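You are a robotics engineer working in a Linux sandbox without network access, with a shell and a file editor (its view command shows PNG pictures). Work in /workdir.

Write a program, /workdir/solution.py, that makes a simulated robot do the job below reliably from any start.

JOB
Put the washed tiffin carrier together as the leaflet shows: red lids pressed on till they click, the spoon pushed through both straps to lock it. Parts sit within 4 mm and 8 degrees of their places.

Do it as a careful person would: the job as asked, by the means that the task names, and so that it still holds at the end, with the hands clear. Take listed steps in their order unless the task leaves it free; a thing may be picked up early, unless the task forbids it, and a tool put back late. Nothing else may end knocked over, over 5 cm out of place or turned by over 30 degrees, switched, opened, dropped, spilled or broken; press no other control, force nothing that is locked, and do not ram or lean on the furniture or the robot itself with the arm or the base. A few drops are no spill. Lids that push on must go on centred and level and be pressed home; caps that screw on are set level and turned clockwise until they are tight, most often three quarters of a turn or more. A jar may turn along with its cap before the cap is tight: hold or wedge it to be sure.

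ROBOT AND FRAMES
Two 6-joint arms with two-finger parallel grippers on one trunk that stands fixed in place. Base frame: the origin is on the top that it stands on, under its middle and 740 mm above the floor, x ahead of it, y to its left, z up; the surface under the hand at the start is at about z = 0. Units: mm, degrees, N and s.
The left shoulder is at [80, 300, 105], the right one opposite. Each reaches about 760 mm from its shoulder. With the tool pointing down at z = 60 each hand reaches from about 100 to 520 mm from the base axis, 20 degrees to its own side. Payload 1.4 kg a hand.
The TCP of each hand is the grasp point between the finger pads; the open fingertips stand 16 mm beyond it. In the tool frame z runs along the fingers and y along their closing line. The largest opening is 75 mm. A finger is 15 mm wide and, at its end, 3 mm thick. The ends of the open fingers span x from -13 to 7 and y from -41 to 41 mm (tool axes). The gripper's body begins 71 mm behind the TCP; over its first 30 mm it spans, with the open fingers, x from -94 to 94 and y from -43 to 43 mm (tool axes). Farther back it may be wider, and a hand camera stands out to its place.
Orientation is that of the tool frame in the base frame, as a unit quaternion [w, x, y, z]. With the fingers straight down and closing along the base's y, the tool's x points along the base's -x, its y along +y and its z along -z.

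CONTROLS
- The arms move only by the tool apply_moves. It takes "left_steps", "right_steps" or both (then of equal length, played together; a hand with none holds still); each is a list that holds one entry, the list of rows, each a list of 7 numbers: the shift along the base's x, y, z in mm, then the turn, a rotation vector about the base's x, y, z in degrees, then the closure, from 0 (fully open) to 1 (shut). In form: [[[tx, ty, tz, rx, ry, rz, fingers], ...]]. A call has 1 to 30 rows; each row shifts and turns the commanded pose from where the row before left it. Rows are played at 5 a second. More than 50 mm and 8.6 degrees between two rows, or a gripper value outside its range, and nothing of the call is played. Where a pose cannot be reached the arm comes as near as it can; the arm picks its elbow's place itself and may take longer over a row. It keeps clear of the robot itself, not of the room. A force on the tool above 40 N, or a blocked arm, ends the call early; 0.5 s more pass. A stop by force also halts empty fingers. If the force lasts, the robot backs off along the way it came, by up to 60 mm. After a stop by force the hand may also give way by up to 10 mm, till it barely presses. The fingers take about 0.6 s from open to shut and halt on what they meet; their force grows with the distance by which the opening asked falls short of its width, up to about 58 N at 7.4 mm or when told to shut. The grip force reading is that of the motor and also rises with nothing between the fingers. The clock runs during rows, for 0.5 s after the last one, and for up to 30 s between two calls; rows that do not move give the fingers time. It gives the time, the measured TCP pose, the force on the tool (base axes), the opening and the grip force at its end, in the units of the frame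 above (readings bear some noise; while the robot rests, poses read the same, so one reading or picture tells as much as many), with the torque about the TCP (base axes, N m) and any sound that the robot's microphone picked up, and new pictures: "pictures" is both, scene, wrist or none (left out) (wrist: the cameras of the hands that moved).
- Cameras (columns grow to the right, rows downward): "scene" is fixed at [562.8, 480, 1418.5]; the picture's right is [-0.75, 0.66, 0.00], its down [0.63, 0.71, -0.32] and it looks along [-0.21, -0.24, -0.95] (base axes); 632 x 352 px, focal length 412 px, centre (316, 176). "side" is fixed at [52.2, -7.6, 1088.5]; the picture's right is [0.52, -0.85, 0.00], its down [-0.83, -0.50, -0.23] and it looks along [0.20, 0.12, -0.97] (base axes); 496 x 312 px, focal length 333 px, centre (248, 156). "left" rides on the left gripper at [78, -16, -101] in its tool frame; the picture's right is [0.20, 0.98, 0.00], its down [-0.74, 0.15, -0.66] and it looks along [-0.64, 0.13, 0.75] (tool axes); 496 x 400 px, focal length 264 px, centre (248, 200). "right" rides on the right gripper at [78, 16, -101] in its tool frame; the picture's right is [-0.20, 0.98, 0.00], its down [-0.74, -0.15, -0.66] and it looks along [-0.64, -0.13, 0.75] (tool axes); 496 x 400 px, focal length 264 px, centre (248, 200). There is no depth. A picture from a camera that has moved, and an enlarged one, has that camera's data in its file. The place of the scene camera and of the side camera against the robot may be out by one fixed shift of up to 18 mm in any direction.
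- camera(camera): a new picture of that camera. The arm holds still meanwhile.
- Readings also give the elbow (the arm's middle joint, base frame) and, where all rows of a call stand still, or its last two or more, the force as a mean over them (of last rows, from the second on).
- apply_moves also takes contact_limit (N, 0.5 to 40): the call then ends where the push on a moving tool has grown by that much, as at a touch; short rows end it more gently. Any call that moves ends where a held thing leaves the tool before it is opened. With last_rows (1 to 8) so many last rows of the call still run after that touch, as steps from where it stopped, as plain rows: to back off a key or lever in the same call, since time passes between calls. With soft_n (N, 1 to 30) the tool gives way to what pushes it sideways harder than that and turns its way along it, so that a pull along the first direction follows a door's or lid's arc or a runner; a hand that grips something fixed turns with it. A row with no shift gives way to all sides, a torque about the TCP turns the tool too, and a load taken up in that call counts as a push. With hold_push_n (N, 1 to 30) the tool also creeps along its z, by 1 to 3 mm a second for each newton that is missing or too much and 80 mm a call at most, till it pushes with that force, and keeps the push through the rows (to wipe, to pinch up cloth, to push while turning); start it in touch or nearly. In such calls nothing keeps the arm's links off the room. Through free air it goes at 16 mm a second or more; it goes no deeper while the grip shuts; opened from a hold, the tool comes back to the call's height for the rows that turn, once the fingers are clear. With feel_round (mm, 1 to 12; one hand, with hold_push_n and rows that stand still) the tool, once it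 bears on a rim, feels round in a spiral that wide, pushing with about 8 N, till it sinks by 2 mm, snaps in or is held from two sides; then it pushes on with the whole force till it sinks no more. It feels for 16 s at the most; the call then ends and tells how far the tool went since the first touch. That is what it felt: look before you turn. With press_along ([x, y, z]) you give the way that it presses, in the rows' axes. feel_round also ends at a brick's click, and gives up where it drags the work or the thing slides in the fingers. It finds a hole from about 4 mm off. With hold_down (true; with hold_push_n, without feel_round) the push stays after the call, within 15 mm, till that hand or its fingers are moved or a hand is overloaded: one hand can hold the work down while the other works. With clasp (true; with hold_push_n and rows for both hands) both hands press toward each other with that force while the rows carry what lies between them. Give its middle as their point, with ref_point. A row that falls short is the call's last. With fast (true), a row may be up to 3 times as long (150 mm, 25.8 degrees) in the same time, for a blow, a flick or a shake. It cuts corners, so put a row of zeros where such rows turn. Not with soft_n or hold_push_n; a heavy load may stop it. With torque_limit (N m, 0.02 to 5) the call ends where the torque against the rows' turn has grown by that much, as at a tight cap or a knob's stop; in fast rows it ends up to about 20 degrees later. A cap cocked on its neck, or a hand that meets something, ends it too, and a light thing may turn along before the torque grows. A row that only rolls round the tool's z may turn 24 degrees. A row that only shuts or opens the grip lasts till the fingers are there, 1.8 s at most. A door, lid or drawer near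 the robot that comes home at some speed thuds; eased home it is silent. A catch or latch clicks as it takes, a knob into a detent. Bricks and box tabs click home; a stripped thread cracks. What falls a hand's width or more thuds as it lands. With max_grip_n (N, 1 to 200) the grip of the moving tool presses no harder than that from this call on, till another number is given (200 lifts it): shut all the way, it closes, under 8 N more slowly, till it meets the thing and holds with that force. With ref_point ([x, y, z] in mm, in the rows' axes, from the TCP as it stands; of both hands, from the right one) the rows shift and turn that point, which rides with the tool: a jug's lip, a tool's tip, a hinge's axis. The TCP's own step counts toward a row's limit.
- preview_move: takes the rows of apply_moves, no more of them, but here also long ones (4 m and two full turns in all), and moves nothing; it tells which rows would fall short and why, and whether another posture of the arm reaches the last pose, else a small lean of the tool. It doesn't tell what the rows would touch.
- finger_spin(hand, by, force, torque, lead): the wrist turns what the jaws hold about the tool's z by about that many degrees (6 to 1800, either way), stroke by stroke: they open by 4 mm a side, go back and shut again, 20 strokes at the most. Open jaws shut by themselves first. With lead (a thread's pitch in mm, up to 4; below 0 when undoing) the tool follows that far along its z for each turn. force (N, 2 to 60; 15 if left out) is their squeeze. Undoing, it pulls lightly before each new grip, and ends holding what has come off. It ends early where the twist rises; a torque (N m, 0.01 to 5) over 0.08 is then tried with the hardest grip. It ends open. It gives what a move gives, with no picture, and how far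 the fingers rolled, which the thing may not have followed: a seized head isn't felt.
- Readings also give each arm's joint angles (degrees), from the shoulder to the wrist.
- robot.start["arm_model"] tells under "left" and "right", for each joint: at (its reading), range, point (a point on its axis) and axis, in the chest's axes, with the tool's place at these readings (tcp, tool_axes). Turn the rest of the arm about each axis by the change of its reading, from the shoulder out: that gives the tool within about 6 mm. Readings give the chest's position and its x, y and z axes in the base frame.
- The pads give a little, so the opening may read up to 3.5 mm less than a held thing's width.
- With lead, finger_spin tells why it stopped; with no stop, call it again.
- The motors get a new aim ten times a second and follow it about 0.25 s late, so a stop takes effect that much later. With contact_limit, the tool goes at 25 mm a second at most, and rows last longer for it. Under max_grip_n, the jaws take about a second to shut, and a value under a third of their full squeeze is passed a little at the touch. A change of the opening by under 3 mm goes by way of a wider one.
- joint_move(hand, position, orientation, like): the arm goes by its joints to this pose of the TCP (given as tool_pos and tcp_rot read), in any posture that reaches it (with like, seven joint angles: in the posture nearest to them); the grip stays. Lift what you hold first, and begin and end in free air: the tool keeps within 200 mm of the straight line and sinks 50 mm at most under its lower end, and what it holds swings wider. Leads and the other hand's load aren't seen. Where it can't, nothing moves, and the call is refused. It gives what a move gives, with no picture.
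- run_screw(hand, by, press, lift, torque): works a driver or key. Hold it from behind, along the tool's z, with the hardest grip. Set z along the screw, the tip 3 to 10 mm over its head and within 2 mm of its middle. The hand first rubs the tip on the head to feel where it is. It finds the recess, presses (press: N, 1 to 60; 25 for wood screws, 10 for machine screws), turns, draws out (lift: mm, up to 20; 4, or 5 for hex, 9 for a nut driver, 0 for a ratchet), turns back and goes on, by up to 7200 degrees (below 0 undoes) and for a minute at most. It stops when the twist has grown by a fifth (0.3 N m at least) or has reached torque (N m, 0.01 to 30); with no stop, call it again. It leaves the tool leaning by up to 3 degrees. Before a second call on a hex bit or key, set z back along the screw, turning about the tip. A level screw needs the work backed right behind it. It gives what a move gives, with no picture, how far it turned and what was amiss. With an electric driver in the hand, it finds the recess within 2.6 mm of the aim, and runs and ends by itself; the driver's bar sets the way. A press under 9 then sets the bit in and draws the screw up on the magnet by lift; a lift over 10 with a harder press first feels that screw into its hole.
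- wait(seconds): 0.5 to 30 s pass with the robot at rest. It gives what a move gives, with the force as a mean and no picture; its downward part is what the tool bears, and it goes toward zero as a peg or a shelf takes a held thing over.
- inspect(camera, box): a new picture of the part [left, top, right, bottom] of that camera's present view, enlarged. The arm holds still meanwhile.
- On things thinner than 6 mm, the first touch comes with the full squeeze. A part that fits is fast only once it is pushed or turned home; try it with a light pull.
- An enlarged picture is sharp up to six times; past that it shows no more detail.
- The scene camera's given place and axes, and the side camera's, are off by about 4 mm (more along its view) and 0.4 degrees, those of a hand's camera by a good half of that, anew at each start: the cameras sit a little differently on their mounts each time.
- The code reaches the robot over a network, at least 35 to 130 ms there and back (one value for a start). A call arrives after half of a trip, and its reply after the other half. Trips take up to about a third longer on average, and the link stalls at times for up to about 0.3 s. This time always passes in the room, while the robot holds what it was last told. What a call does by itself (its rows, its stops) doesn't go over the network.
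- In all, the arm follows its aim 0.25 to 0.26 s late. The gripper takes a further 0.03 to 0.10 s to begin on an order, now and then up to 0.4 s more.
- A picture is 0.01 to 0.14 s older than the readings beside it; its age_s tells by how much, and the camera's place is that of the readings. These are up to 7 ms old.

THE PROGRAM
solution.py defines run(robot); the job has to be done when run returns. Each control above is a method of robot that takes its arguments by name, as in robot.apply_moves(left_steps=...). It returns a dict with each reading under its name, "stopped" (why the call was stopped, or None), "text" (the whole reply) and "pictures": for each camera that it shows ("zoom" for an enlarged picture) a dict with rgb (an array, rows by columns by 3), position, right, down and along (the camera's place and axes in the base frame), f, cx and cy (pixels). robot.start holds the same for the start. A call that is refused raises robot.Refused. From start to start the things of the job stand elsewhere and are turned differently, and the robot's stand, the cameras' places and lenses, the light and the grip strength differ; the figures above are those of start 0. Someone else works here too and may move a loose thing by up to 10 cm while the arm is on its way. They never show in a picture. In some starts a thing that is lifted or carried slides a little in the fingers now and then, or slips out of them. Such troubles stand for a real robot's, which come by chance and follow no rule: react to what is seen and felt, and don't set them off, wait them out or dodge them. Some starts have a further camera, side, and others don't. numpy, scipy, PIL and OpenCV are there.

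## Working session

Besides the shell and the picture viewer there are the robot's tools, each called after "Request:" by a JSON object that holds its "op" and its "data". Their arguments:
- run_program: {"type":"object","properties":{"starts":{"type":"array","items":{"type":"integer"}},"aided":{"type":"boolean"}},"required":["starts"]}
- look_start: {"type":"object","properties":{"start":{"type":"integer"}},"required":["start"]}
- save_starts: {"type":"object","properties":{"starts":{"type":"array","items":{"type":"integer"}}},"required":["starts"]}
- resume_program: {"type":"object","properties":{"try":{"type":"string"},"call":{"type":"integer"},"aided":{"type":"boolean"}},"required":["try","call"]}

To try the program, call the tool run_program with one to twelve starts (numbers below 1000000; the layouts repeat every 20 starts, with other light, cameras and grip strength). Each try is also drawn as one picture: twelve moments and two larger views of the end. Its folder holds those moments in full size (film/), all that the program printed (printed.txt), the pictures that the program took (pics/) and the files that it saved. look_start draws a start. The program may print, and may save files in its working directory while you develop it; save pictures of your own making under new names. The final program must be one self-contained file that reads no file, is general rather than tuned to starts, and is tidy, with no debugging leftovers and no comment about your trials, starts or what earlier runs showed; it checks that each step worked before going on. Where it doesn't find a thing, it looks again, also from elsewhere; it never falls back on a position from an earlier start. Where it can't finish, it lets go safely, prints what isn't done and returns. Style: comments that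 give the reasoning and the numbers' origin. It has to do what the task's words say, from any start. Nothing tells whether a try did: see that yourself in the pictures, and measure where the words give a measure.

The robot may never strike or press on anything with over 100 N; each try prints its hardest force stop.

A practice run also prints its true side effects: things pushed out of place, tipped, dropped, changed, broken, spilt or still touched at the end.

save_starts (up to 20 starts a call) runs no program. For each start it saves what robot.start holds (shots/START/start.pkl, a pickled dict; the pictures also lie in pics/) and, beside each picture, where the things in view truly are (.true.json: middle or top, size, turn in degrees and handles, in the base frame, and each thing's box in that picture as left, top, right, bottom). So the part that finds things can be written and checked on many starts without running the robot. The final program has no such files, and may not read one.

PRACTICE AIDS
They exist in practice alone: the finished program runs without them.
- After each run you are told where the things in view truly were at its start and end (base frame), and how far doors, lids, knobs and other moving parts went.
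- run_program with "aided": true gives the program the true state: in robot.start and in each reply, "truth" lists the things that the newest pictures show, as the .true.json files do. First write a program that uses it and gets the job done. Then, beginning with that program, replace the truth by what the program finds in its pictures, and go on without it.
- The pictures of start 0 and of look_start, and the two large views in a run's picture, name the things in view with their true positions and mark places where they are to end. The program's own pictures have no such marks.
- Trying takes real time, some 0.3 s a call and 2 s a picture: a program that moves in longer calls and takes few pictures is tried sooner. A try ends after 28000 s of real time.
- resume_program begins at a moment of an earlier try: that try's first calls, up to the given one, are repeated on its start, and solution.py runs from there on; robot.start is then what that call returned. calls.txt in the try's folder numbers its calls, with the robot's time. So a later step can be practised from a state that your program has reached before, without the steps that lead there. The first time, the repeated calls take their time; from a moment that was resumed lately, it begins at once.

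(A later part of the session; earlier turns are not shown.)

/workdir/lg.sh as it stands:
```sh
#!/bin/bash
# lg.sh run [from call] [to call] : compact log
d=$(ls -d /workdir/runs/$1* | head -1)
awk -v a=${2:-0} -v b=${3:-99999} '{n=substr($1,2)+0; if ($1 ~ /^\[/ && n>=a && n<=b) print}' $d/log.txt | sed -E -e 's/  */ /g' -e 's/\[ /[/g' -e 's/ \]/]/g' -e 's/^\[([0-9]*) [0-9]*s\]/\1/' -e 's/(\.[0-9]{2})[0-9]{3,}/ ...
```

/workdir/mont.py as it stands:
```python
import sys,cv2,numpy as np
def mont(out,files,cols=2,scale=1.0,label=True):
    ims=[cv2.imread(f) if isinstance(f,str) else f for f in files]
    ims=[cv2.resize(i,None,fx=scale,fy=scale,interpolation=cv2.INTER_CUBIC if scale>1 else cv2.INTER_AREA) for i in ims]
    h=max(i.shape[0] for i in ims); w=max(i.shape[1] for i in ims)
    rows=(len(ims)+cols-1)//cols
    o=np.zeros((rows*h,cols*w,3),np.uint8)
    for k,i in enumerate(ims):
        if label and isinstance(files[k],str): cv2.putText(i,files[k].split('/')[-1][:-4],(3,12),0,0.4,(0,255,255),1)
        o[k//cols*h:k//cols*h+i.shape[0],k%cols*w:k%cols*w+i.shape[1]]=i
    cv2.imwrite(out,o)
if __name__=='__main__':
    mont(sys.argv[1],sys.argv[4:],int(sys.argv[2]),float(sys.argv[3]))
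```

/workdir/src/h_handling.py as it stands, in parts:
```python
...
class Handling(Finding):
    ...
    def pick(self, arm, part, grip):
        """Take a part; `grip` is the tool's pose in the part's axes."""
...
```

```bash
cd /workdir
for s in 21 23 24 25 27 28 30 32 34 36; do echo "== $s"; W=110 ./lg.sh 025_start$s | grep "TROUBLE\| move" | awk '{k=$0; sub(/^[0-9]* /,"",k); if (k==p) c++; else {if (c) printf " (x%d more)", c; printf "\n%s", $0; c=0}; p=k} END {if (c) printf " (x%d more)", c; print ""}'; done
```

```text
== 21

346 move long divider right 0.0 [190. 120. 0.] 0.0 0
448 move short divider right 0.0 [190. 120. 0.] 0.0 0
756 move pot right 0.0 [190. 100. 0.] 0.0 0
887 move red lid right 0.0 [350. -60. 4.] 0.0 0
1147 TROUBLE the spoon sticks on its way in
1210 TROUBLE the spoon isn't seen in the hand
1215 TROUBLE there is no place to put the spoon down
1219 TROUBLE the spoon isn't seen in the hand
1221 TROUBLE there is no place to put the spoon down
1255 TROUBLE the spoon isn't seen in the hand
1258 TROUBLE there is no place to put the spoon down
1260 TROUBLE the spoon isn't seen in the hand
== 23

74 move frame right 0.25 [210. 140. 0.] 119.99 4
461 TROUBLE the deep tin isn't seen in the hand (x1 more)
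467 TROUBLE the deep tin sits badly in the hand
507 TROUBLE the deep tin isn't where it was
830 TROUBLE no free way for the right arm
== 24

477 TROUBLE the long divider doesn't sit right
479 move long divider left 1.33 [390. 160. 4.] 0.0 11
498 TROUBLE the fingers closed to 11.1 mm on the long divider
501 move long divider left 1.32 [390. 160. 4.] 0.0 10
623 TROUBLE the left arm was stopped on its way: left hand out of reach, approached as far as the arm can
629 TROUBLE the right hand was stopped as it rose: right hand out of reach, approached as far as the arm can (x6 more)
== 25

38 move frame left 0.25 [290. 140. 0.] 89.99 3
191 move pot left 0.0 [350. -40. 4.] 0.0 0
195 TROUBLE the pot isn't where it was
402 move long divider right 0.0 [370. -20. 4.] 0.0 0
499 move short divider right 0.0 [370. -20. 4.] 0.0 0
616 TROUBLE the short divider isn't seen in the hand
878 move pot right 0.0 [350. -40. 4.] 0.0 0
1238 TROUBLE the spoon sticks on its way in
== 27

814 TROUBLE the fingers met something on their way to the red lid (x7 more)
== 28

331 move long divider right 0.0 [150. 100. 0.] 0.0 0
434 move short divider right 0.0 [150. 80. 0.] 0.0 0
722 move pot right 0.0 [370. -40. 4.] 0.0 0 (x1 more)
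951 move red lid right 0.0 [350. -40. 4.] 0.0 0
1087 move handle right 0.0 [390. -60. 4.] 0.0 0
1106 TROUBLE the fingers met something on their way to the handle
1109 move handle right 0.0 [390. -60. 4.] 0.0 0
1121 TROUBLE the fingers met something on their way to the handle
1124 move handle right 0.0 [390. -60. 4.] 0.0 0
1139 TROUBLE the fingers met something on their way to the handle
1142 move handle right 0.0 [390. -60. 4.] 0.0 0
1156 TROUBLE the fingers met something on their way to the handle
1159 move handle right 0.0 [390. -60. 4.] 0.0 0
1172 TROUBLE the fingers met something on their way to the handle
1175 move handle right 0.0 [390. -60. 4.] 0.0 0
1187 TROUBLE the fingers met something on their way to the handle
1190 move handle right 0.0 [390. -60. 4.] 0.0 0
1203 TROUBLE the fingers met something on their way to the handle
1206 move handle right 0.0 [390. -60. 4.] 0.0 0
1220 TROUBLE the fingers met something on their way to the handle
== 30

116 TROUBLE the pot isn't where it was
372 move long divider right 0.0 [170. 120. 0.] 0.0 0
609 TROUBLE the long divider doesn't go into its place
616 TROUBLE the long divider sits badly in the hand
748 move short divider right 0.0 [150. 100. 0.] 0.0 0
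796 TROUBLE the short divider isn't where it was (x7 more)
== 32

44 move frame left 0.25 [290. 140. 0.] 89.99 3
198 move pot left 0.0 [130. -80. 0.] 0.0 0
432 move long divider right 0.0 [130. 100. 0.] 0.0 0
482 TROUBLE the long divider isn't where it was (x7 more)
== 34

163 move pot right 0.0 [330. -20. 4.] 0.0 0
408 move long divider right 0.0 [170. 120. 0.] 0.0 0
519 move short divider right 0.0 [170. 120. 0.] 0.0 0
813 move pot right 0.0 [350. -40. 4.] 0.0 0
900 move red lid right 0.0 [350. -40. 4.] 0.0 0 (x1 more)
1131 move handle left 0.0 [370. -60. 4.] 0.0 0
1219 TROUBLE the handle isn't seen in the hand (x1 more)
1389 TROUBLE the spoon sticks on its way in
1479 TROUBLE the spoon isn't seen in the hand
1484 TROUBLE there is no place to put the spoon down
1523 TROUBLE the spoon sticks on its way in
1583 TROUBLE the right hand was stopped: stopped in row 3 (right hand): the arm was blocked (forearm on someth
1676 TROUBLE the right hand was stopped: stopped in row 4 (right hand): the arm was blocked (forearm on someth
1681 TROUBLE there is no place to put the spoon down
1685 TROUBLE the spoon isn't seen in the hand
== 36

1020 move spoon right 0.64 [233.91 -135.42 11.2] 130.07 2
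1155 TROUBLE the left arm can't reach that far
1161 TROUBLE the spoon sits badly in the hand
1161 TROUBLE there is no place to put the spoon down
1163 TROUBLE the spoon sits badly in the hand
1163 TROUBLE there is no place to put the spoon down
1165 TROUBLE the spoon sits badly in the hand
1165 TROUBLE there is no place to put the spoon down
1167 TROUBLE the spoon sits badly in the hand
```

```bash
cd /workdir && n=$(./lg.sh 025_start21 | grep "PUT spoon" | cut -d' ' -f1); W=150 ./lg.sh 025_start21 $n 1150
```

```text
1079 see 1079 handle: OK 0.85/3/209 [-2.6 2. -0.8 -0. 0.3 0.] sd [2. 2.1 1.7]
1079 after True [-0.06 0.51 0.07 0.09]
1079 truth carrying handle [380.0, 139.0, 191.0] 91.0 1 [162.0, 219.0] belief [381.78 138.25 163.05] -88.6
1079 PUT spoon cpu 119 MB 248
1079 fetch spoon right lack 0.46 seat [-3.89 10.77] [237.66 -91.27 13.46] tilt 42.0 [88.52 -0. 10.07]
1079 PICK right spoon
1083 see 1083 spoon: OK 0.88/1/199 [-2. -0. 2. 0.1 0.2 -0.4] sd [1.9 3.2 5.]
1084 glide r z=85.1 miss [-0.5 3.1 2.7] 0.4 F [1. -1. -2.] 
1085 glide r z=85.1 miss [-0.3 2.4 2.4] 0.7 F [-3. -1. -2.] 
1086 glide r z=85.1 miss [1.2 -0.2 1.] 0.8 F [-0. -2. -2.] 
1087 glide r z=70.8 miss [0.2 0.5 0.7] 0.5 F [2. -1. 1.] 
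1088 glide r z=56.4 miss [0.8 -0.6 -1.] 0.2 F [0. -1. 2.] 
1089 glide r z=42.1 miss [0.1 -0.6 0.6] 0.1 F [2. 0. 2.] 
1091 see 1091 spoon: OK 0.71/2/195 0.71/1/195 [0.2 -0.8 0.9 0.1 -0.2 0.2] sd [1.3 1.2 1.3]
1092 glide r z=42.8 miss [-1.6 -1.7 -0.1] 0.6 F [0. -0. -2.] 
1093 glide r z=42.8 miss [-0.5 -0.6 -0.5] 0.6 F [-0. 1. -0.] 
1094 glide r z=28.9 miss [0.8 -0.5 0.2] 0.5 F [-0. -0. 2.] 
1095 glide r z=25.9 miss [-0.9 0.9 -0.3] 0.8 F [-1. 2. 1.] 
1096 glide r z=25.9 miss [-0.7 0.9 1.] 1.0 F [-2. 0. -0.] 
1097 glide r z=25.9 miss [-0.3 0.5 0.4] 0.8 F [3. 0. 1.] 
1099 glide r z=55.8 miss [-1.3 -0.6 -0.6] 0.6 F [-0. 2. -2.] 
1100 glide r z=85.8 miss [0.3 -0.6 -1.9] 0.8 F [-0. 1. -2.] 
1100 width 24.7
1100 PLACE right spoon
1102 see 1102 spoon: OK 0.74/1/186 0.73/1/186 [-1.1 -0.3 -0.2 -0.2 -0.5 -0.1] sd [1.8 3.4 2.8]
1102 way 3 0 12.0
1105 see 1105 handle: OK 0.68/2/277 0.67/1/277 [0.6 -0.1 -0.4 0.2 0.4 0.1] sd [1.8 2. 2.]
1105 see 1105 knobbed lid: OK 0.67/1/166 [-0.2 -0.3 -0.1 -0. 0.3 0.] sd [1. 1.2 0.5]
1105 see 1105 frame: OK 0.88/3/277 [-1.4 0.5 -0.1 0.1 0.1 -0.1] sd [1.1 0.6 0.3]
1105 way 3 0 12.0
1106 watch 13 1.23
1109 see 1109 spoon: OK 0.81/3/186 0.82/1/184 [-1.1 0.2 -0.5 -0.8 -0.2 -0.2] sd [1.4 0.2 0.3]
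1109 see 1109 knobbed lid: OK 0.65/2/108 0.66/2/108 [1. 0.3 -1.3 0. 0.1 -0.1] sd [1.6 1.6 2.]
1109 see 1109 handle: OK 0.66/2/147 0.76/5/136 [-0.1 0.4 -0.1 0.1 -0.1 -0.3] sd [1.3 0.4 0.3]
1109 see 1109 frame: OK 0.79/1/314 [-0. 0.4 -0. 0.1 -0. 0.1] sd [1.1 0.5 0.2]
1110 see 1110 handle: OK 0.79/1/337 0.78/1/339 [0. -0.7 -0. -0.6 0.3 0.3] sd [2.7 2.3 2.5]
1110 see 1110 knobbed lid: OK 0.68/2/193 [0.9 -0.1 -0. 0.2 -0.4 -0.1] sd [0.9 1. 0.3]
1110 see 1110 frame: OK 0.70/3/205 [-0.8 -0.2 0.2 -0.1 0.1 -0.1] sd [0.5 1. 0.3]
1110 see 1110 spoon: OK 0.72/5/87 0.93/30/86 [0.6 0.3 -0.7 -0.6 -0. -0.] sd [1.3 1.3 0.5]
1111 glide r z=170.1 miss [2. 1.2 2.8] 0.7 F [6. -0. 3.] 
1112 glide r z=170.1 miss [0.6 0.8 2.5] 0.6 F [-2. 0. -3.] 
1113 glide r z=170.1 miss [0.5 -0.4 -0.1] 0.1 F [-4. -1. -3.] 
1115 see 1115 spoon: OK 0.65/2/185 0.69/1/182 [-0.2 -0.1 -0.2 0.1 -0.1 -0.1] sd [0.7 0.1 0.2]
1115 see 1115 knobbed lid: NO 0.59/0/116 0.59/1/119 [0.3 -0.2 0.3 0.1 0. -0.] sd [1.2 1.2 1.4]
1115 see 1115 handle: NO 0.55/2/80 [-0. -0.8 1.7 0.1 0.4 0.1] sd [0.9 1.4 1.4]
1115 see 1115 frame: OK 0.87/0/262 [0.1 -0.1 0.1 -0. -0.1 0.] sd [1.2 1.6 1.4]
1116 see 1116 handle: OK 0.78/11/334 0.77/4/336 [0.2 0. -0.6 -0.1 -0. 0.1] sd [0.2 0.6 0.2]
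1116 see 1116 knobbed lid: OK 0.63/8/211 [0.1 -0.4 -0.4 -0.1 -0. -0.] sd [0.4 0.4 0.2]
1116 see 1116 frame: OK 0.72/5/205 [-0.6 0.1 0.1 -0. 0. -0.] sd [0.3 0.6 0.2]
1116 see 1116 spoon: OK 0.66/8/110 0.84/20/105 [-0.4 0.4 -0.9 -0.4 -0.1 0.] sd [0.9 1. 0.5]
1117 glide r z=170.1 miss [-1. -0.5 0.8] 0.3 F [1. 0. -0.] 
1118 glide r z=170.1 miss [0.6 -0.1 1.4] 0.3 F [5. 0. 2.] 
1119 glide r z=170.1 miss [-0.3 -0.1 1.3] 0.3 F [-2. -0. -4.] 
1120 glide r z=170.1 miss [-0.6 -0.4 -1.7] 0.4 F [-2. -1. -3.] 
1121 glide r z=170.1 miss [-0.9 1. -0.] 0.3 F [4. -0. 2.] 
1122 glide r z=170.1 miss [0.2 0.7 -0.] 0.1 F [2. -2. 0.] 
1123 glide r z=170.1 miss [-1.2 0. -0.6] 0.3 F [3. -1. 1.] 
1125 see 1125 spoon: OK 0.62/3/186 0.61/1/183 [-0.2 -0.2 -0.2 0.1 -0. 0.] sd [0.6 0.1 0.1]
1125 see 1125 knobbed lid: NO 0.57/0/122 0.55/0/123 [-0.1 0.1 -0.1 0.1 0.1 0.] sd [1.4 1.3 1.5]
1125 see 1125 handle: NO 0.58/3/62 [0.2 -0.9 -0.5 -0.3 0. -0.6] sd [1.1 1.6 1.6]
1125 see 1125 frame: OK 0.87/0/258 [0.3 -0. -0.2 0.1 -0.1 -0.1] sd [1.4 1.8 1.5]
1126 see 1126 handle: OK 0.80/1/336 0.80/1/336 [-0. -0.4 0.4 -0.1 0.2 0.1] sd [1.4 1.2 1.2]
1126 see 1126 knobbed lid: OK 0.63/1/205 [0.3 0.3 0.1 0. -0.1 -0.] sd [0.6 0.7 0.2]
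1126 see 1126 frame: OK 0.73/1/204 [-0.3 0.3 0.2 -0. 0.1 0.] sd [0.4 0.9 0.2]
1126 see 1126 spoon: OK 0.70/6/102 0.86/10/105 [1.4 -0.2 -0.8 -0.1 0.4 -0.] sd [1. 1. 0.6]
1126 enter 156.2 0 False [152.44 1.56 0.53 0.28]
1127 glide r z=170.1 miss [-0.1 0.3 -1.7] 0.3 F [-5. -2. -3.] 
1129 see 1129 spoon: OK 0.68/1/174 0.70/2/178 [-0.2 -0. -0.1 0. -0. -0.1] sd [0.6 0.1 0.1]
1129 see 1129 knobbed lid: NO 0.59/2/108 0.59/1/105 [2.9 -2.7 0.2 0.1 0. 0.1] sd [1. 1. 1.1]
1129 see 1129 handle: OK 0.67/3/83 [0.1 -0.6 1. 0.3 0.3 0.2] sd [0.8 1.2 1.1]
1129 see 1129 frame: OK 0.87/4/303 [-1.5 -0.1 -0.3 0. 0.2 -0.] sd [0.9 0.7 0.3]
1130 see 1130 handle: OK 0.78/1/329 0.77/0/328 [-0.1 -0. -0.1 -0.1 -0. 0.] sd [0.2 0.5 0.2]
1130 see 1130 knobbed lid: OK 0.64/1/211 [0. 0.2 -0.1 0. -0. 0.] sd [0.3 0.4 0.2]
1130 see 1130 frame: OK 0.70/1/201 [-0.1 0. 0.2 -0. 0. 0.] sd [0.2 0.6 0.2]
1130 see 1130 spoon: OK 0.70/1/114 0.86/11/112 [0.2 0.3 0.3 -0.1 -0. 0.1] sd [0.7 0.8 0.3]
1131 glide r z=170.1 miss [-0.6 1.1 -0.2] 0.3 F [-3. -2. -2.] 
1133 see 1133 spoon: OK 0.67/3/173 0.70/3/175 [-0.1 -0.1 -0.1 -0. 0. -0.1] sd [0.5 0.1 0.1]
1133 see 1133 knobbed lid: NO 0.52/1/104 0.55/3/75 [-1.8 2. -0.7 0.1 -0.3 -1.5] sd [0.8 0.8 0.9]
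1133 see 1133 handle: NO 0.61/2/90 [0.1 -0.1 0.7 0.1 0.3 0.] sd [0.7 0.9 0.9]
1133 see 1133 frame: OK 0.90/1/303 [-0.4 -0.2 -0.4 0.1 0.1 -0.1] sd [0.9 1.1 0.9]
1134 see 1134 handle: OK 0.77/2/324 0.78/0/325 [-0.1 -0. -0.2 -0.1 0. 0.] sd [0.1 0.4 0.1]
1134 see 1134 knobbed lid: OK 0.63/1/207 [-0.1 0.2 -0.1 -0.1 -0. -0.] sd [0.3 0.3 0.1]
1134 see 1134 frame: OK 0.67/1/193 [-0.1 0.1 0. -0. 0.1 -0.] sd [0.2 0.5 0.1]
1134 see 1134 spoon: OK 0.62/1/130 0.88/23/113 [-2.8 12.6 -3.8 -10.7 -1.5 -9.] sd [0.6 0.7 0.4]
1135 glide r z=170.1 miss [-7.4 0.1 0.] 1.4 F [6. 0. 2.] 
1137 see 1137 spoon: OK 0.56/8/149 0.68/14/119 [3.6 0.1 10. 2.1 -1.3 -0.2] sd [1.2 3. 0.5]
1137 see 1137 knobbed lid: NO 0.39/20/104 0.39/3/88 [-4. -4.8 0.4 0.2 -0. -0.2] sd [1.1 1.1 1.3]
1137 see 1137 handle: OK 0.57/5/162 0.74/15/150 [-1. -14.3 0.9 -0. -0.2 3.2] sd [1. 1.3 1.3]
1137 see 1137 frame: NO 0.67/32/304 [3.9 2.4 0.3 0.2 -0. -0.6] sd [3.4 0.9 0.2]
1138 see 1138 handle: OK 0.53/4/325 0.76/10/335 [5.3 6.4 0.1 0. 0.1 -9.7] sd [3.3 1.3 0.1]
1138 see 1138 knobbed lid: OK 0.64/2/174 [0.5 1. 0.1 0. 0. 0.] sd [0.6 0.7 0.1]
1138 see 1138 frame: OK 0.64/1/190 [0.1 0.1 -0.1 -0. 0.1 -0.] sd [0.3 0.6 0.1]
1138 see 1138 spoon: OK 0.16/6/153 0.72/15/103 [-0.5 -4.9 -10.5 7.3 0. 3.9] sd [3. 1. 0.5]
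1139 glide r z=170.1 miss [-5.6 4.2 3.2] 1.3 F [6. 0. 1.] 
1141 see 1141 spoon: OK 0.76/14/131 0.80/2/132 [1.1 -6.8 1.2 0.4 2. 4.3] sd [4.4 3.2 1.3]
1141 see 1141 handle: OK 0.77/8/152 0.76/4/158 [-0.2 -3.2 0.9 -0.4 0.3 -0.1] sd [1.1 1.5 1.3]
1141 see 1141 knobbed lid: NO 0.63/30/65 [1. 1.8 -0.8 0.3 -0.7 -0.3] sd [0.8 0.9 0.3]
1141 see 1141 frame: OK 0.77/1/350 [0.1 -0.8 -0.1 -0.2 -0.1 0.] sd [1.3 0.8 0.3]
1142 see 1142 knobbed lid: OK 0.63/5/209 0.63/2/210 [0. -0.5 -0.2 0. -0. 0.] sd [0.3 0.4 0.1]
1142 see 1142 handle: OK 0.76/9/322 0.80/1/326 [0.5 -0.1 -0.2 0. 0.1 -0.2] sd [0.2 0.4 0.1]
1142 see 1142 frame: OK 0.59/4/179 [-0.3 0.1 0. 0. -0. -0.3] sd [0.2 0.4 0.1]
1142 see 1142 spoon: OK 0.69/3/161 0.94/31/124 [1.8 -0.1 -0.3 0. 0.3 -0.] sd [2.1 0.6 0.4]
1143 glide r z=170.1 miss [-1.8 0.8 0.5] 0.4 F [5. 2. 1.] 
1144 glide r z=170.1 miss [-1.8 1.3 1.6] 0.5 F [4. 3. 3.] 
1145 glide r z=170.1 miss [-1.6 0.7 0.5] 0.5 F [3. 2. 1.] 
1146 glide r z=170.1 miss [4. -0.8 0.4] 0.5 F [4. 1. 2.] 
1147 glide r z=170.1 miss [2.2 1.2 -0.9] 0.3 F [4. 1. 1.] 
1147 TROUBLE the spoon sticks on its way in
1149 glide l z=251.4 miss [-1. 2.6 -2.3] 0.3 F [0. 2. -3.] 
1150 glide l z=271.4 miss [-0.4 1.6 -2.7] 0.1 F [0. 2. -4.] 
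```

```bash
cd /workdir && cat vs.py; S=1.2 C=3 python3 vs.py 025_start21 1109 1110 1126 1133 1134 1138
```

```text
# vs.py run n1 n2 ... : draw the logged fits (green matched, red unmatched; blue = guess when no fit) -> tmp/a.png
import sys,glob,pickle,cv2,numpy as np,os
from mont import mont
d=glob.glob(f'/workdir/runs/{sys.argv[1]}*')[0]; f=open(d+'/sees.pkl','rb'); R=[]
while True:
    try: R.append(pickle.load(f))
    except EOFError: break
files=[p for p in sorted(glob.glob(d+'/pics/*.png'),key=lambda p:int(os.path.basename(p).split('_')[0])) if not os.path.basename(p).startswith('000')]
s=float(os.environ.get('S',1.5)); ims=[]
for n in map(int,sys.argv[2:]):
    rs=[r for r in R if r['n']==n]
    if not rs: continue
    im=cv2.resize(cv2.imread(files[rs[0]['pic']-1]),None,fx=s,fy=s,interpolation=cv2.INTER_CUBIC)
    for r in rs if not os.environ.get('RAW') else ():
        if r['pixels'] is not None:
            for p,m in zip(r['pixels'],r['matched']): cv2.circle(im,tuple((((p+.5)*s-.5)*16).round().astype(int).tolist()),9,(0,255,0) if m>.5 else (0,0,255),-1,cv2.LINE_AA,4)
        if not r['ok']:
            for p in r['guessed']: cv2.circle(im,tuple((((p+.5)*s-.5)*16).round().astype(int).tolist()),9,(255,128,0),-1,cv2.LINE_AA,4)
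    cv2.putText(im,str(n),(3,14),0,.5,(0,255,255)); ims.append(im)
if os.path.exists('/workdir/tmp/a.png'): os.remove('/workdir/tmp/a.png')
mont('/workdir/tmp/a.png',ims,min(int(os.environ.get('C',2)),len(ims)))
```

View /workdir/tmp/a.png

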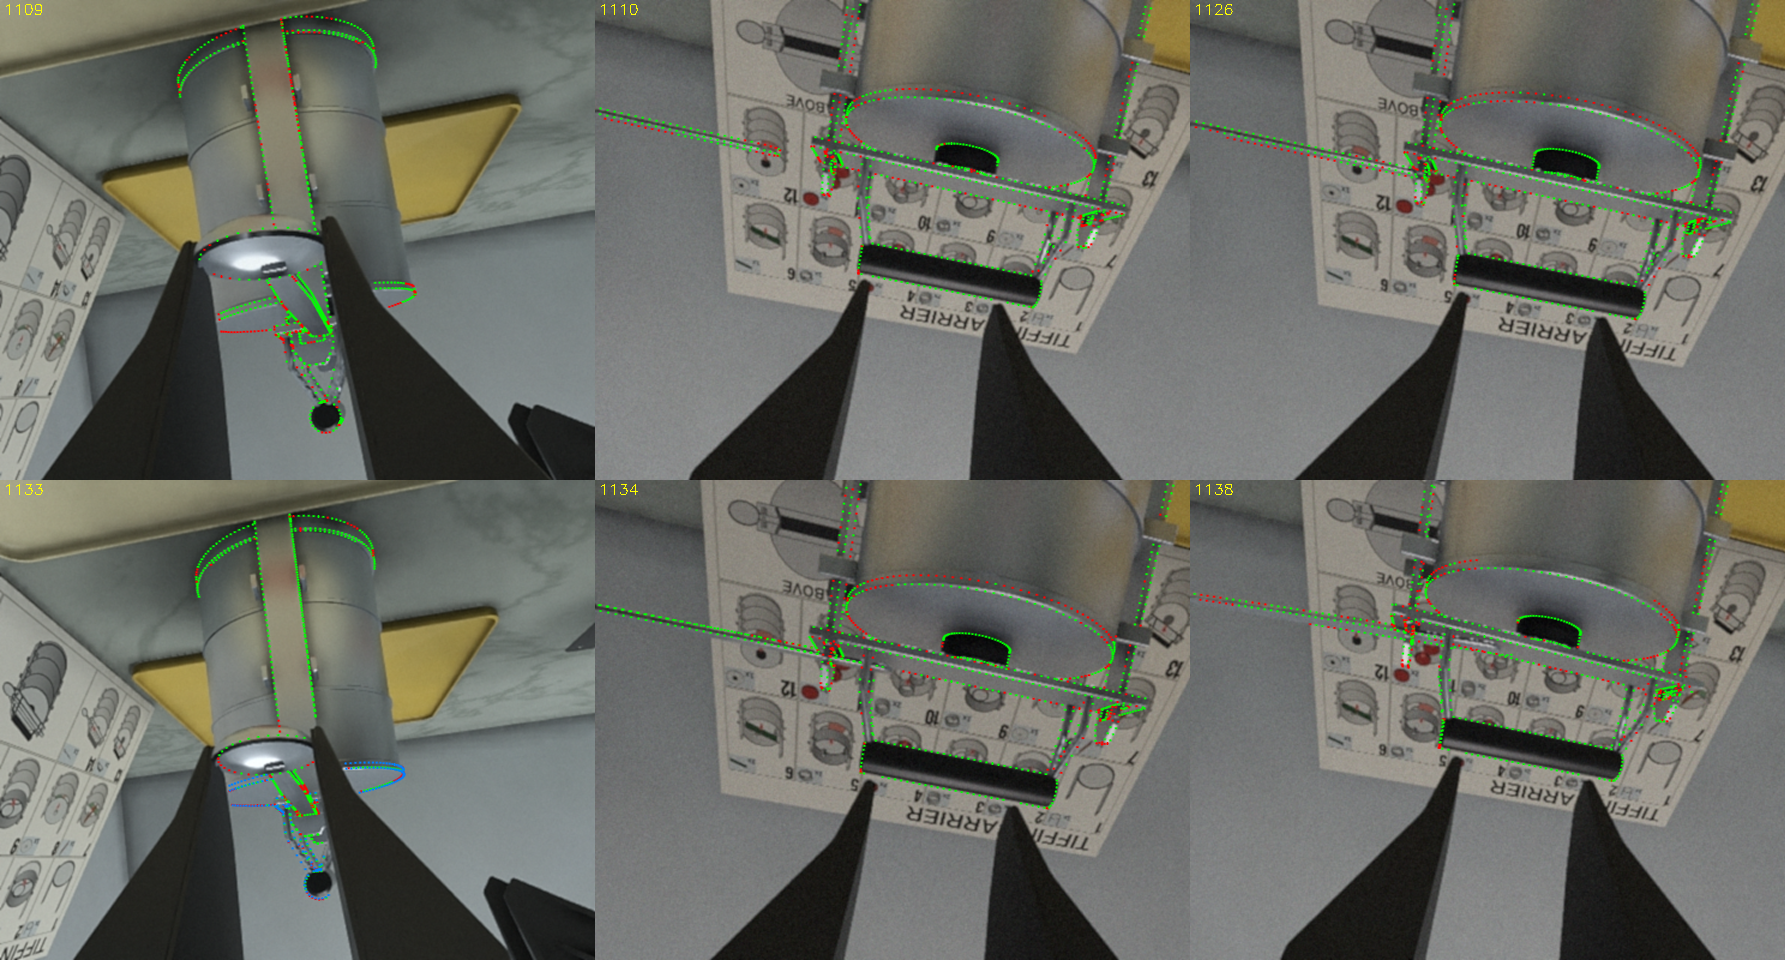

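```bash
cd /workdir && grep -n "SPOON_\|SHAFT\|WINDOW" src/b_shapes1.py | head -20; sed -n '/^def spoon_shape/,/^def rests/p' src/b_shapes1.py; cat tmp/crop.py; sed -n '/^def fit_pose/,$p' src/c_vision.py
```

```text
9:WINDOW_LOW, WINDOW_HIGH = 167.0, 173.0
16:TRAY_FLOOR, TRAY_RIM, SPOON_REST = 4.0, 10.0, 10.0
27:            shape.line(*[(x, y, z) for y, z in ((-6, WINDOW_LOW), (6, WINDOW_LOW), (6, WINDOW_HIGH),
28:                                                (-6, WINDOW_HIGH), (-6, WINDOW_LOW))], label="window", spacing=1.5)
31:        shape.box(xs, (-10, 10), (0, WINDOW_LOW)).box(xs, (-10, -6), (166, 174)).box(xs, (6, 10), (166, 174))
32:        tip = np.vstack([corners(xs, (-10, 10), (WINDOW_HIGH, 176)), corners(xs, (-5, 5), [STRAP_TOP])])
114:SPOON_TIP, SPOON_NECK, SPOON_BOWL = -100.5, 50.0, 80.5  # along the spoon; its weight lies short of the neck
115:SHAFT = 2.4  # its thickness
120:    shape, edge = Shape(), [(SPOON_TIP, 0), (SPOON_TIP, 2), (-96.5, 4.5), (15, 4.5), (61, 3)]
122:        shape.line(*[(x, side * y, face * SHAFT / 2) for x, y in edge], label="shaft")
123:    shape.solid(Hull([(x, side * y, face * SHAFT / 2) for x, y in edge for side in BOTH for face in BOTH], -0.15))
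124:    middle, radii = np.array([SPOON_BOWL, 0, 0]), np.array([20, 13.5, 3])
169:    zs = (-SPOON_REST, -SHAFT / 2)
def spoon_shape():
    """The spoon's x runs along the middle of its shaft, from the tip to the bowl."""
    shape, edge = Shape(), [(SPOON_TIP, 0), (SPOON_TIP, 2), (-96.5, 4.5), (15, 4.5), (61, 3)]
    for side, face in itertools.product(BOTH, BOTH):
        shape.line(*[(x, side * y, face * SHAFT / 2) for x, y in edge], label="shaft")
    shape.solid(Hull([(x, side * y, face * SHAFT / 2) for x, y in edge for side in BOTH for face in BOTH], -0.15))
    middle, radii = np.array([SPOON_BOWL, 0, 0]), np.array([20, 13.5, 3])
    return shape.oval(middle, radii, "bowl").solid(Hull(middle + radii * unit(corners(*[(-2, -1, 1, 2)] * 3))))


def finger_shape(side):
    """One finger, with y = 0 at its pad: a flat fin that is straight on the camera's side."""
    sections = [(16, -5, 3), (-14, -34, 8), (-37, -62, 17.5), (-44, -94, 20.5), (-56, -94, 25.5), (-72, -94, 25.5)]
    rings = [corners((7, far), (0, side * thickness), [z]) for z, far, thickness in sections]
    return Shape(*[Hull(np.vstack(rings[a:b])) for a, b in ((0, 2), (1, 3), (2, 6))])


def finger_edges(opening, side):
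    """What a hand's own camera sees of its fingers; the two differ a little at their roots."""
    shape = Shape()
    outer = {-1: [(6, 25.3, -55.9), (6.1, 25.2, -64)], 1: [(5.6, 23.6, -50.8), (4.6, 24.6, -71)]}
    inner = [(5, 0, 12.9), (-5.1, 0, 12.8), (-20, 0.2, -4), (-36.7, 1.4, -22), (-49.4, 2.3, -36)]
    for finger in BOTH:
        for edge in ([(6, 0, 12.9), (6, 2.7, 12.9), (6.2, 7.5, -14.1)] + outer[finger], inner):
            shape.line(*[(x, side * finger * (opening / 2 + y), z) for x, y, z in edge], label="finger")
    return shape


def camera_mount(side):
    """The hand camera's pose in the tool's axes, as the robot's description gives it."""
    axes = [[0.2031 * side, -0.7384, -0.6431], [0.9792, 0.1534 * side, 0.133 * side], [0, -0.6567, 0.7542]]
    return pose((78, -16.3 * side, -101), Rotation.from_matrix(axes).as_matrix())


RAIL = Hull(corners((-94, 12), (-43, 43), (-86, -66)))


def palm_shape(side):
    """The rail, the motors and the camera on its stalk."""
    camera = (84, -16 * side, -110)
    shape = Shape(RAIL).box((-94, -73), (-30, 30), (-100, -82))
    return shape.solid(Rod((-44, 0, -110), (-44, 0, -166), 35), Rod((-20, 0, -114), camera, 6), Rod(camera, camera, 17))


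def holder_shape():
    """The two cheeks between which a divider stands."""
    return Shape().box((-20, 20), (1.8, 6), (0, 11)).box((-20, 20), (-6, -1.8), (0, 11))


def rests_shape():
# crop.py RUN scale n:x0,y0,x1,y1 ... -> tmp/a.png (raw crops; env FIT=1 draws fit, GUESS=1 draws guess)
import sys,glob,pickle,cv2,numpy as np,os
from mont import mont
d=glob.glob(f'/workdir/runs/{sys.argv[1]}*')[0]; f=open(d+'/sees.pkl','rb'); R=[]
while True:
    try: R.append(pickle.load(f))
    except EOFError: break
files=[p for p in sorted(glob.glob(d+'/pics/*.png'),key=lambda p:int(os.path.basename(p).split('_')[0])) if not os.path.basename(p).startswith('000')]
s=float(sys.argv[2]); ims=[]
for a in sys.argv[3:]:
    n,b=a.split(':'); x0,y0,x1,y1=map(int,b.split(',')); rs=[r for r in R if r['n']==int(n)]
    im=cv2.resize(cv2.imread(files[rs[0]['pic']-1])[y0:y1,x0:x1],None,fx=s,fy=s,interpolation=cv2.INTER_CUBIC)
    g=float(os.environ.get('G',1)); im=(255*(im/255.)**g).astype(np.uint8)
    for r in rs:
        for key,env,col in (('pixels','FIT',(0,255,0)),('guessed','GUESS',(255,128,0))):
            if os.environ.get(env) and r[key] is not None:
                for p in r[key]: cv2.circle(im,tuple((((p+.5-(x0,y0))*s-.5)*16).round().astype(int).tolist()),14,col,-1,cv2.LINE_AA,4)
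    cv2.putText(im,n,(3,14),0,.5,(0,255,255)); ims.append(im)
if os.path.exists('/workdir/tmp/a.png'): os.remove('/workdir/tmp/a.png')
mont('/workdir/tmp/a.png',ims,min(int(os.environ.get('C',2)),len(ims)))
def fit_pose(picture, shape, guess, covariance, blockers=(), size=3000):
    """The best fit of a shape near a guess of its pose in the camera's axes, or None."""
    starts = search_pose(picture, shape, guess, covariance, blockers, size)
    fits = [refine_pose(picture, shape, start, guess, covariance, blockers) for start in starts]
    return max((fit for fit in fits if fit), key=lambda fit: fit.score, default=None)
```

```bash
cd /workdir && sed -n '1,/^def fit_pose/p' src/c_vision.py
```

```text
# ======================================================================================
# Pictures, and fitting a part's edges to them
# ======================================================================================


class Picture:
    """One picture with its lens data; `frame` is the camera's pose as the robot reads it."""

    BINS = 12  # edge directions told apart in the coarse search

    def __init__(self, data):
        self.rgb = np.ascontiguousarray(data["rgb"])
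        self.height, self.width = self.rgb.shape[:2]
        self.f = float(data["f"])
        self.centre = np.array([data["cx"], data["cy"]]) - 0.5  # pixel middles are at n + 0.5
        axes = np.stack([data["right"], data["down"], data["along"]], axis=1)
        self.frame = pose(data["position"], Rotation.from_matrix(axes).as_matrix())

    def pixels(self, points):
        """Where points, given in the camera's axes, show."""
        return self.centre + self.f * points[..., :2] / np.maximum(points[..., 2:], 1.0)

    def inside(self, pixels, border=3):
        return ((pixels >= border) & (pixels < np.array([self.width, self.height]) - border)).all(-1)

    @staticmethod
    def sample(image, pixels):
        flat = pixels.reshape(-1, pixels.shape[-2], 2).astype(np.float32)
        values = cv2.remap(image, flat, None, cv2.INTER_LINEAR, borderMode=cv2.BORDER_REPLICATE)
        return values.reshape(pixels.shape[:-1] + image.shape[2:])

    def slopes(self):
        """Colour slopes along columns and rows, in units of the picture's own grain."""
        # The root evens out the contrast of edges in dark and in bright places.
        smooth = cv2.GaussianBlur(np.sqrt(self.rgb.astype(np.float32) + 8), (0, 0), 0.8)
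        dx = cv2.Scharr(smooth, -1, 1, 0) / 32
        dy = cv2.Scharr(smooth, -1, 0, 1) / 32
        grain = np.percentile(norm(dx[::3, ::3]) + norm(dy[::3, ::3]), 35) / 2
        scale = np.float32(1 / np.clip(grain, 0.035, 0.08))
        return dx * scale, dy * scale

    def gaps(self):
        """For each edge direction, a map of the distance to the nearest such edge, in quarter pixels."""
        dx, dy = self.slopes
        xx, yy, xy = (np.einsum("ijk,ijk->ij", a, b) for a, b in ((dx, dx), (dy, dy), (dx, dy)))
        angle = 0.5 * np.arctan2(2 * xy, xx - yy)
        strength = 20 * np.sqrt(np.hypot(xx - yy, 2 * xy))
        edges = cv2.Canny((strength * np.cos(angle)).astype(np.int16), (strength * np.sin(angle)).astype(np.int16),
                          45, 90, L2gradient=True) > 0
        maps = []
        for k in range(self.BINS):
            free = np.ones(edges.shape, np.uint8)
            free[edges] = np.abs(wrapped(np.degrees(angle[edges]) - 180 * k / self.BINS, 180)) > 16
            maps.append(cv2.convertScaleAbs(np.minimum(cv2.distanceTransform(free, cv2.DIST_L2, 3), 64), alpha=4))
        return np.stack(maps)

    def only(self, colour):
        """The same picture, but blind to edges that don't border on this colour (None: any)."""
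        if colour is None:
            return self
        hue, spread, saturation = colour
        hsv = cv2.cvtColor(cv2.blur(self.rgb, (2, 2)), cv2.COLOR_RGB2HSV_FULL).astype(np.float32)
        right = (np.abs(wrapped(hsv[..., 0] * 360 / 256 - hue)) < spread) & (hsv[..., 1] > 255 * saturation) & (hsv[..., 2] > 25)
        near = cv2.dilate(cv2.erode(right.astype(np.uint8), np.ones((2, 2))), np.ones((9, 9)))
        result = copy.copy(self)
        result.slopes = [slope * near[..., None] for slope in self.slopes]
        vars(result).pop("gaps", None)
        return result


def nearness(reach):
    """For each value of a map of gaps: 1 on an edge, fading over `reach` pixels."""
    return 1 / (1 + (np.arange(256, dtype=np.float32) / 4 / reach) ** 2)


def direction_bins(normals):
    return np.round(np.arctan2(normals[:, 1], normals[:, 0]) * Picture.BINS / np.pi).astype(int) % Picture.BINS


def balanced(values, labels):
    """A mean over edge points in which a small feature (a knob, a prong) counts nearly as much as a long edge."""
    _, feature, counts = np.unique(labels, return_inverse=True, return_counts=True)
    return float(np.average(values, weights=np.minimum(counts, 20)[feature] / counts[feature]))


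class Outline:
    """The edge points of a shape that a camera can see, as they fall in a picture."""

    def __init__(self, picture, shape, in_camera, blockers=()):
        eye = inverse(in_camera)[:3, 3]
        points, tangents, labels = shape.edges_seen_from(eye)
        seen = carry(in_camera, points)
        keep = picture.inside(picture.pixels(seen)) & (seen[:, 2] > 20)
        for solid, solid_in_camera in blockers:
            back = inverse(solid_in_camera)
            keep[keep] = ~solid.hides(carry(back, seen[keep]), back[:3, 3])
        points, seen, self.labels = points[keep], seen[keep], labels[keep]
        self.count = len(points)
        self.pixels = picture.pixels(seen)
        # How a point's pixel moves when the point moves along the shape's own axes.
        lens = np.zeros((self.count, 2, 3))
        lens[:, 0, 0] = lens[:, 1, 1] = 1
        lens[:, :, 2] = -seen[:, :2] / seen[:, 2:]
        lens = (lens * (picture.f / seen[:, 2])[:, None, None]) @ in_camera[:3, :3]
        along = unit(np.einsum("nij,nj->ni", lens, tangents[keep]))
        self.normals = np.stack([-along[:, 1], along[:, 0]], axis=1)
        swing = np.radians(np.cross(np.eye(3)[None], points[:, None]))
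        self.motion = np.concatenate([lens, lens @ np.swapaxes(swing, 1, 2)], axis=2)
        self.across = np.einsum("ni,nij->nj", self.normals, self.motion)
        self.points = points

    def lie(self, picture, reach):
        """How well the outline lies near clear edges, from 0 to 1."""
        return balanced(self.edges_nearby(picture, reach)[1].max(axis=1), self.labels) if self.count else 0.0

    def edges_nearby(self, picture, reach):
        """Across each point: the offsets (pixels) of the picture's edges and how clear they are."""
        offsets = np.arange(-reach, reach + 0.25, 0.5)
        spots = self.pixels[:, None] + offsets[None, :, None] * self.normals[:, None]
        nx, ny = self.normals[:, None, :1], self.normals[:, None, 1:]
        along = np.stack([-self.normals[:, 1], self.normals[:, 0]], axis=1)[:, None]
        dx, dy = (sum(picture.sample(slope, spots + k * along) for k in (-1.5, 0, 1.5)) / 3
                  for slope in picture.slopes)
        across, sideways = norm(dx * nx + dy * ny), norm(dy * nx - dx * ny)
        before, here, after = across[:, :-2], across[:, 1:-1], across[:, 2:]
        peak = (here > before) & (here >= after) & (here > 2 * sideways[:, 1:-1]) & (here > 1.6)
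        vertex = 0.25 * (before - after) / np.minimum(before - 2 * here + after, -1e-6)
        return offsets[1:-1] + np.clip(vertex, -0.5, 0.5), peak * here ** 2 / (here ** 2 + 16)


class Fit:
    """A shape's pose in a camera's axes, how sure it is, and how much of the outline backs it."""

    def __init__(self, in_camera, information, matched, labels):
        self.in_camera, self.information = in_camera, information
        self.matched, self.labels = matched, labels
        self.count = len(matched)
        self.support, self.likeness = float(matched.mean()), balanced(matched, labels)


def search_pose(picture, shape, guess, covariance, blockers, size):
    """The few poses within the uncertainty of a guess whose outlines lie best on the edges.

    A swarm of poses is drawn from the uncertainty and scored on blurred edge maps; the best
    breed the next, narrower swarm, which is scored on sharper maps.
    """
    outline = Outline(picture, shape, guess, blockers)
    if outline.count < 12:
        return []
    chosen = np.linspace(0, outline.count - 1, min(outline.count, 140)).astype(int)
    points, bins = outline.points[chosen].astype(np.float32), direction_bins(outline.normals[chosen])
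    values, vectors = np.linalg.eigh(covariance)
    root = vectors * np.sqrt(np.maximum(values, 1e-12))
    effect = outline.across[chosen] @ root  # pixels across the edges for each sigma
    gains, ways = np.linalg.eigh(effect.T @ effect / len(chosen))
    gains = np.sqrt(np.maximum(gains, 1e-9))
    rng = np.random.default_rng(0)

    def scores(swarm, reach):
        steps = swarm @ root.T
        frames = np.zeros((len(swarm), 4, 4), np.float32)
        frames[:, :3, :3], frames[:, :3, 3], frames[:, 3, 3] = rotation(steps[:, 3:]), steps[:, :3], 1
        pixels = np.rint(picture.pixels(carry(guess @ frames, points))).astype(int)
        gaps = picture.gaps[bins, np.clip(pixels[..., 1], 0, picture.height - 1), np.clip(pixels[..., 0], 0, picture.width - 1)]
        return nearness(reach)[gaps].mean(axis=1) - 0.004 * (swarm ** 2).sum(axis=1)

    def best_apart(swarm, score, spacing, count):
        spots, picked = swarm @ ways * gains, []
        score = score.copy()
        while len(picked) < count and np.isfinite(score).any():
            picked.append(int(np.argmax(score)))
            score[norm(spots - spots[picked[-1]]) < spacing] = -np.inf
        return swarm[picked]

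    reaches = [r for r in (10, 5, 2.5) if r < gains.max() / 1.5] + [1.2]
    swarm = rng.normal(size=(size, 6)) * 1.3
    swarm[0] = 0
    for reach in reaches:
        for share in (1.0, 0.5):
            parents = best_apart(swarm, scores(swarm, reach), share * reach, size // 180)
            spread = np.minimum(0.6 * share * reach / gains, 0.7)
            swarm = np.repeat(parents, 50, axis=0)
            swarm += (rng.normal(size=swarm.shape) * spread) @ ways.T * (np.arange(len(swarm)) % 50 > 0)[:, None]
    return [nudged(guess, root @ best) for best in best_apart(swarm, scores(swarm, 1.2), 1.5, 1 + size // 1000)]


def refine_pose(picture, shape, start, guess, covariance, blockers=()):
    """Least squares on the distances between outline and edges; far or faint edges count less.

    Blur makes dark things look smaller and bright ones larger. So a seventh unknown lets the
    outline swell by a fraction of a pixel, lest that be taken for a change of distance.
    """
    prior = np.pad(np.linalg.inv(covariance), (0, 1))
    prior[6, 6] = 1 / 0.35 ** 2
    current, fit = start, None
    for sigma in (2.0, 1.2, 0.8):
        outline = Outline(picture, shape, current, blockers)
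        if outline.count < 12:
            return None
        spokes = outline.pixels - outline.pixels.mean(axis=0)
        across = np.column_stack([outline.across, (outline.normals * spokes).sum(axis=1) / norm(spokes).mean()])
        offsets, clarity = outline.edges_nearby(picture, 3 * sigma + 1)
        away, step = np.append(step_between(guess, current), 0), np.zeros(7)
        for _ in range(4):
            misfit = offsets - (across @ step)[:, None]
            likely = clarity * np.exp(-0.5 * (misfit / sigma) ** 2)
            likely /= likely.sum(axis=1, keepdims=True) + 0.12
            # Neighbouring points share their errors: some 30 of them are independent, each to 0.5 pixel.
            weight = min(1.0, 30 / outline.count) / 0.5 ** 2
            information = weight * (across.T * likely.sum(axis=1)) @ across
            pull = weight * across.T @ (likely * offsets).sum(axis=1)
            step = np.linalg.solve(information + prior, pull - prior @ away)
        current = nudged(current, step[:6])
        misfit = offsets - (across @ step)[:, None]
        matched = np.minimum((clarity * np.exp(-0.5 * (misfit / 1.0) ** 2)).max(axis=1) / 0.6, 1)
        swell = information[:6, 6]
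        information = information[:6, :6] - np.outer(swell, swell) / (information[6, 6] + prior[6, 6])
        fit = Fit(current, information, matched, outline.labels)
    fit.surprise = float(step_between(guess, current) @ prior[:6, :6] @ step_between(guess, current))
    fit.score = fit.support - 0.004 * fit.surprise
    return fit


def fit_pose(picture, shape, guess, covariance, blockers=(), size=3000):
```

```bash
cd /workdir && C=2 G=0.8 python3 tmp/crop.py 025_start21 4 1110:0,70,230,180 1134:0,85,230,195 1109:160,170,330,370 1133:160,170,330,370
```

```text
(no output)
```

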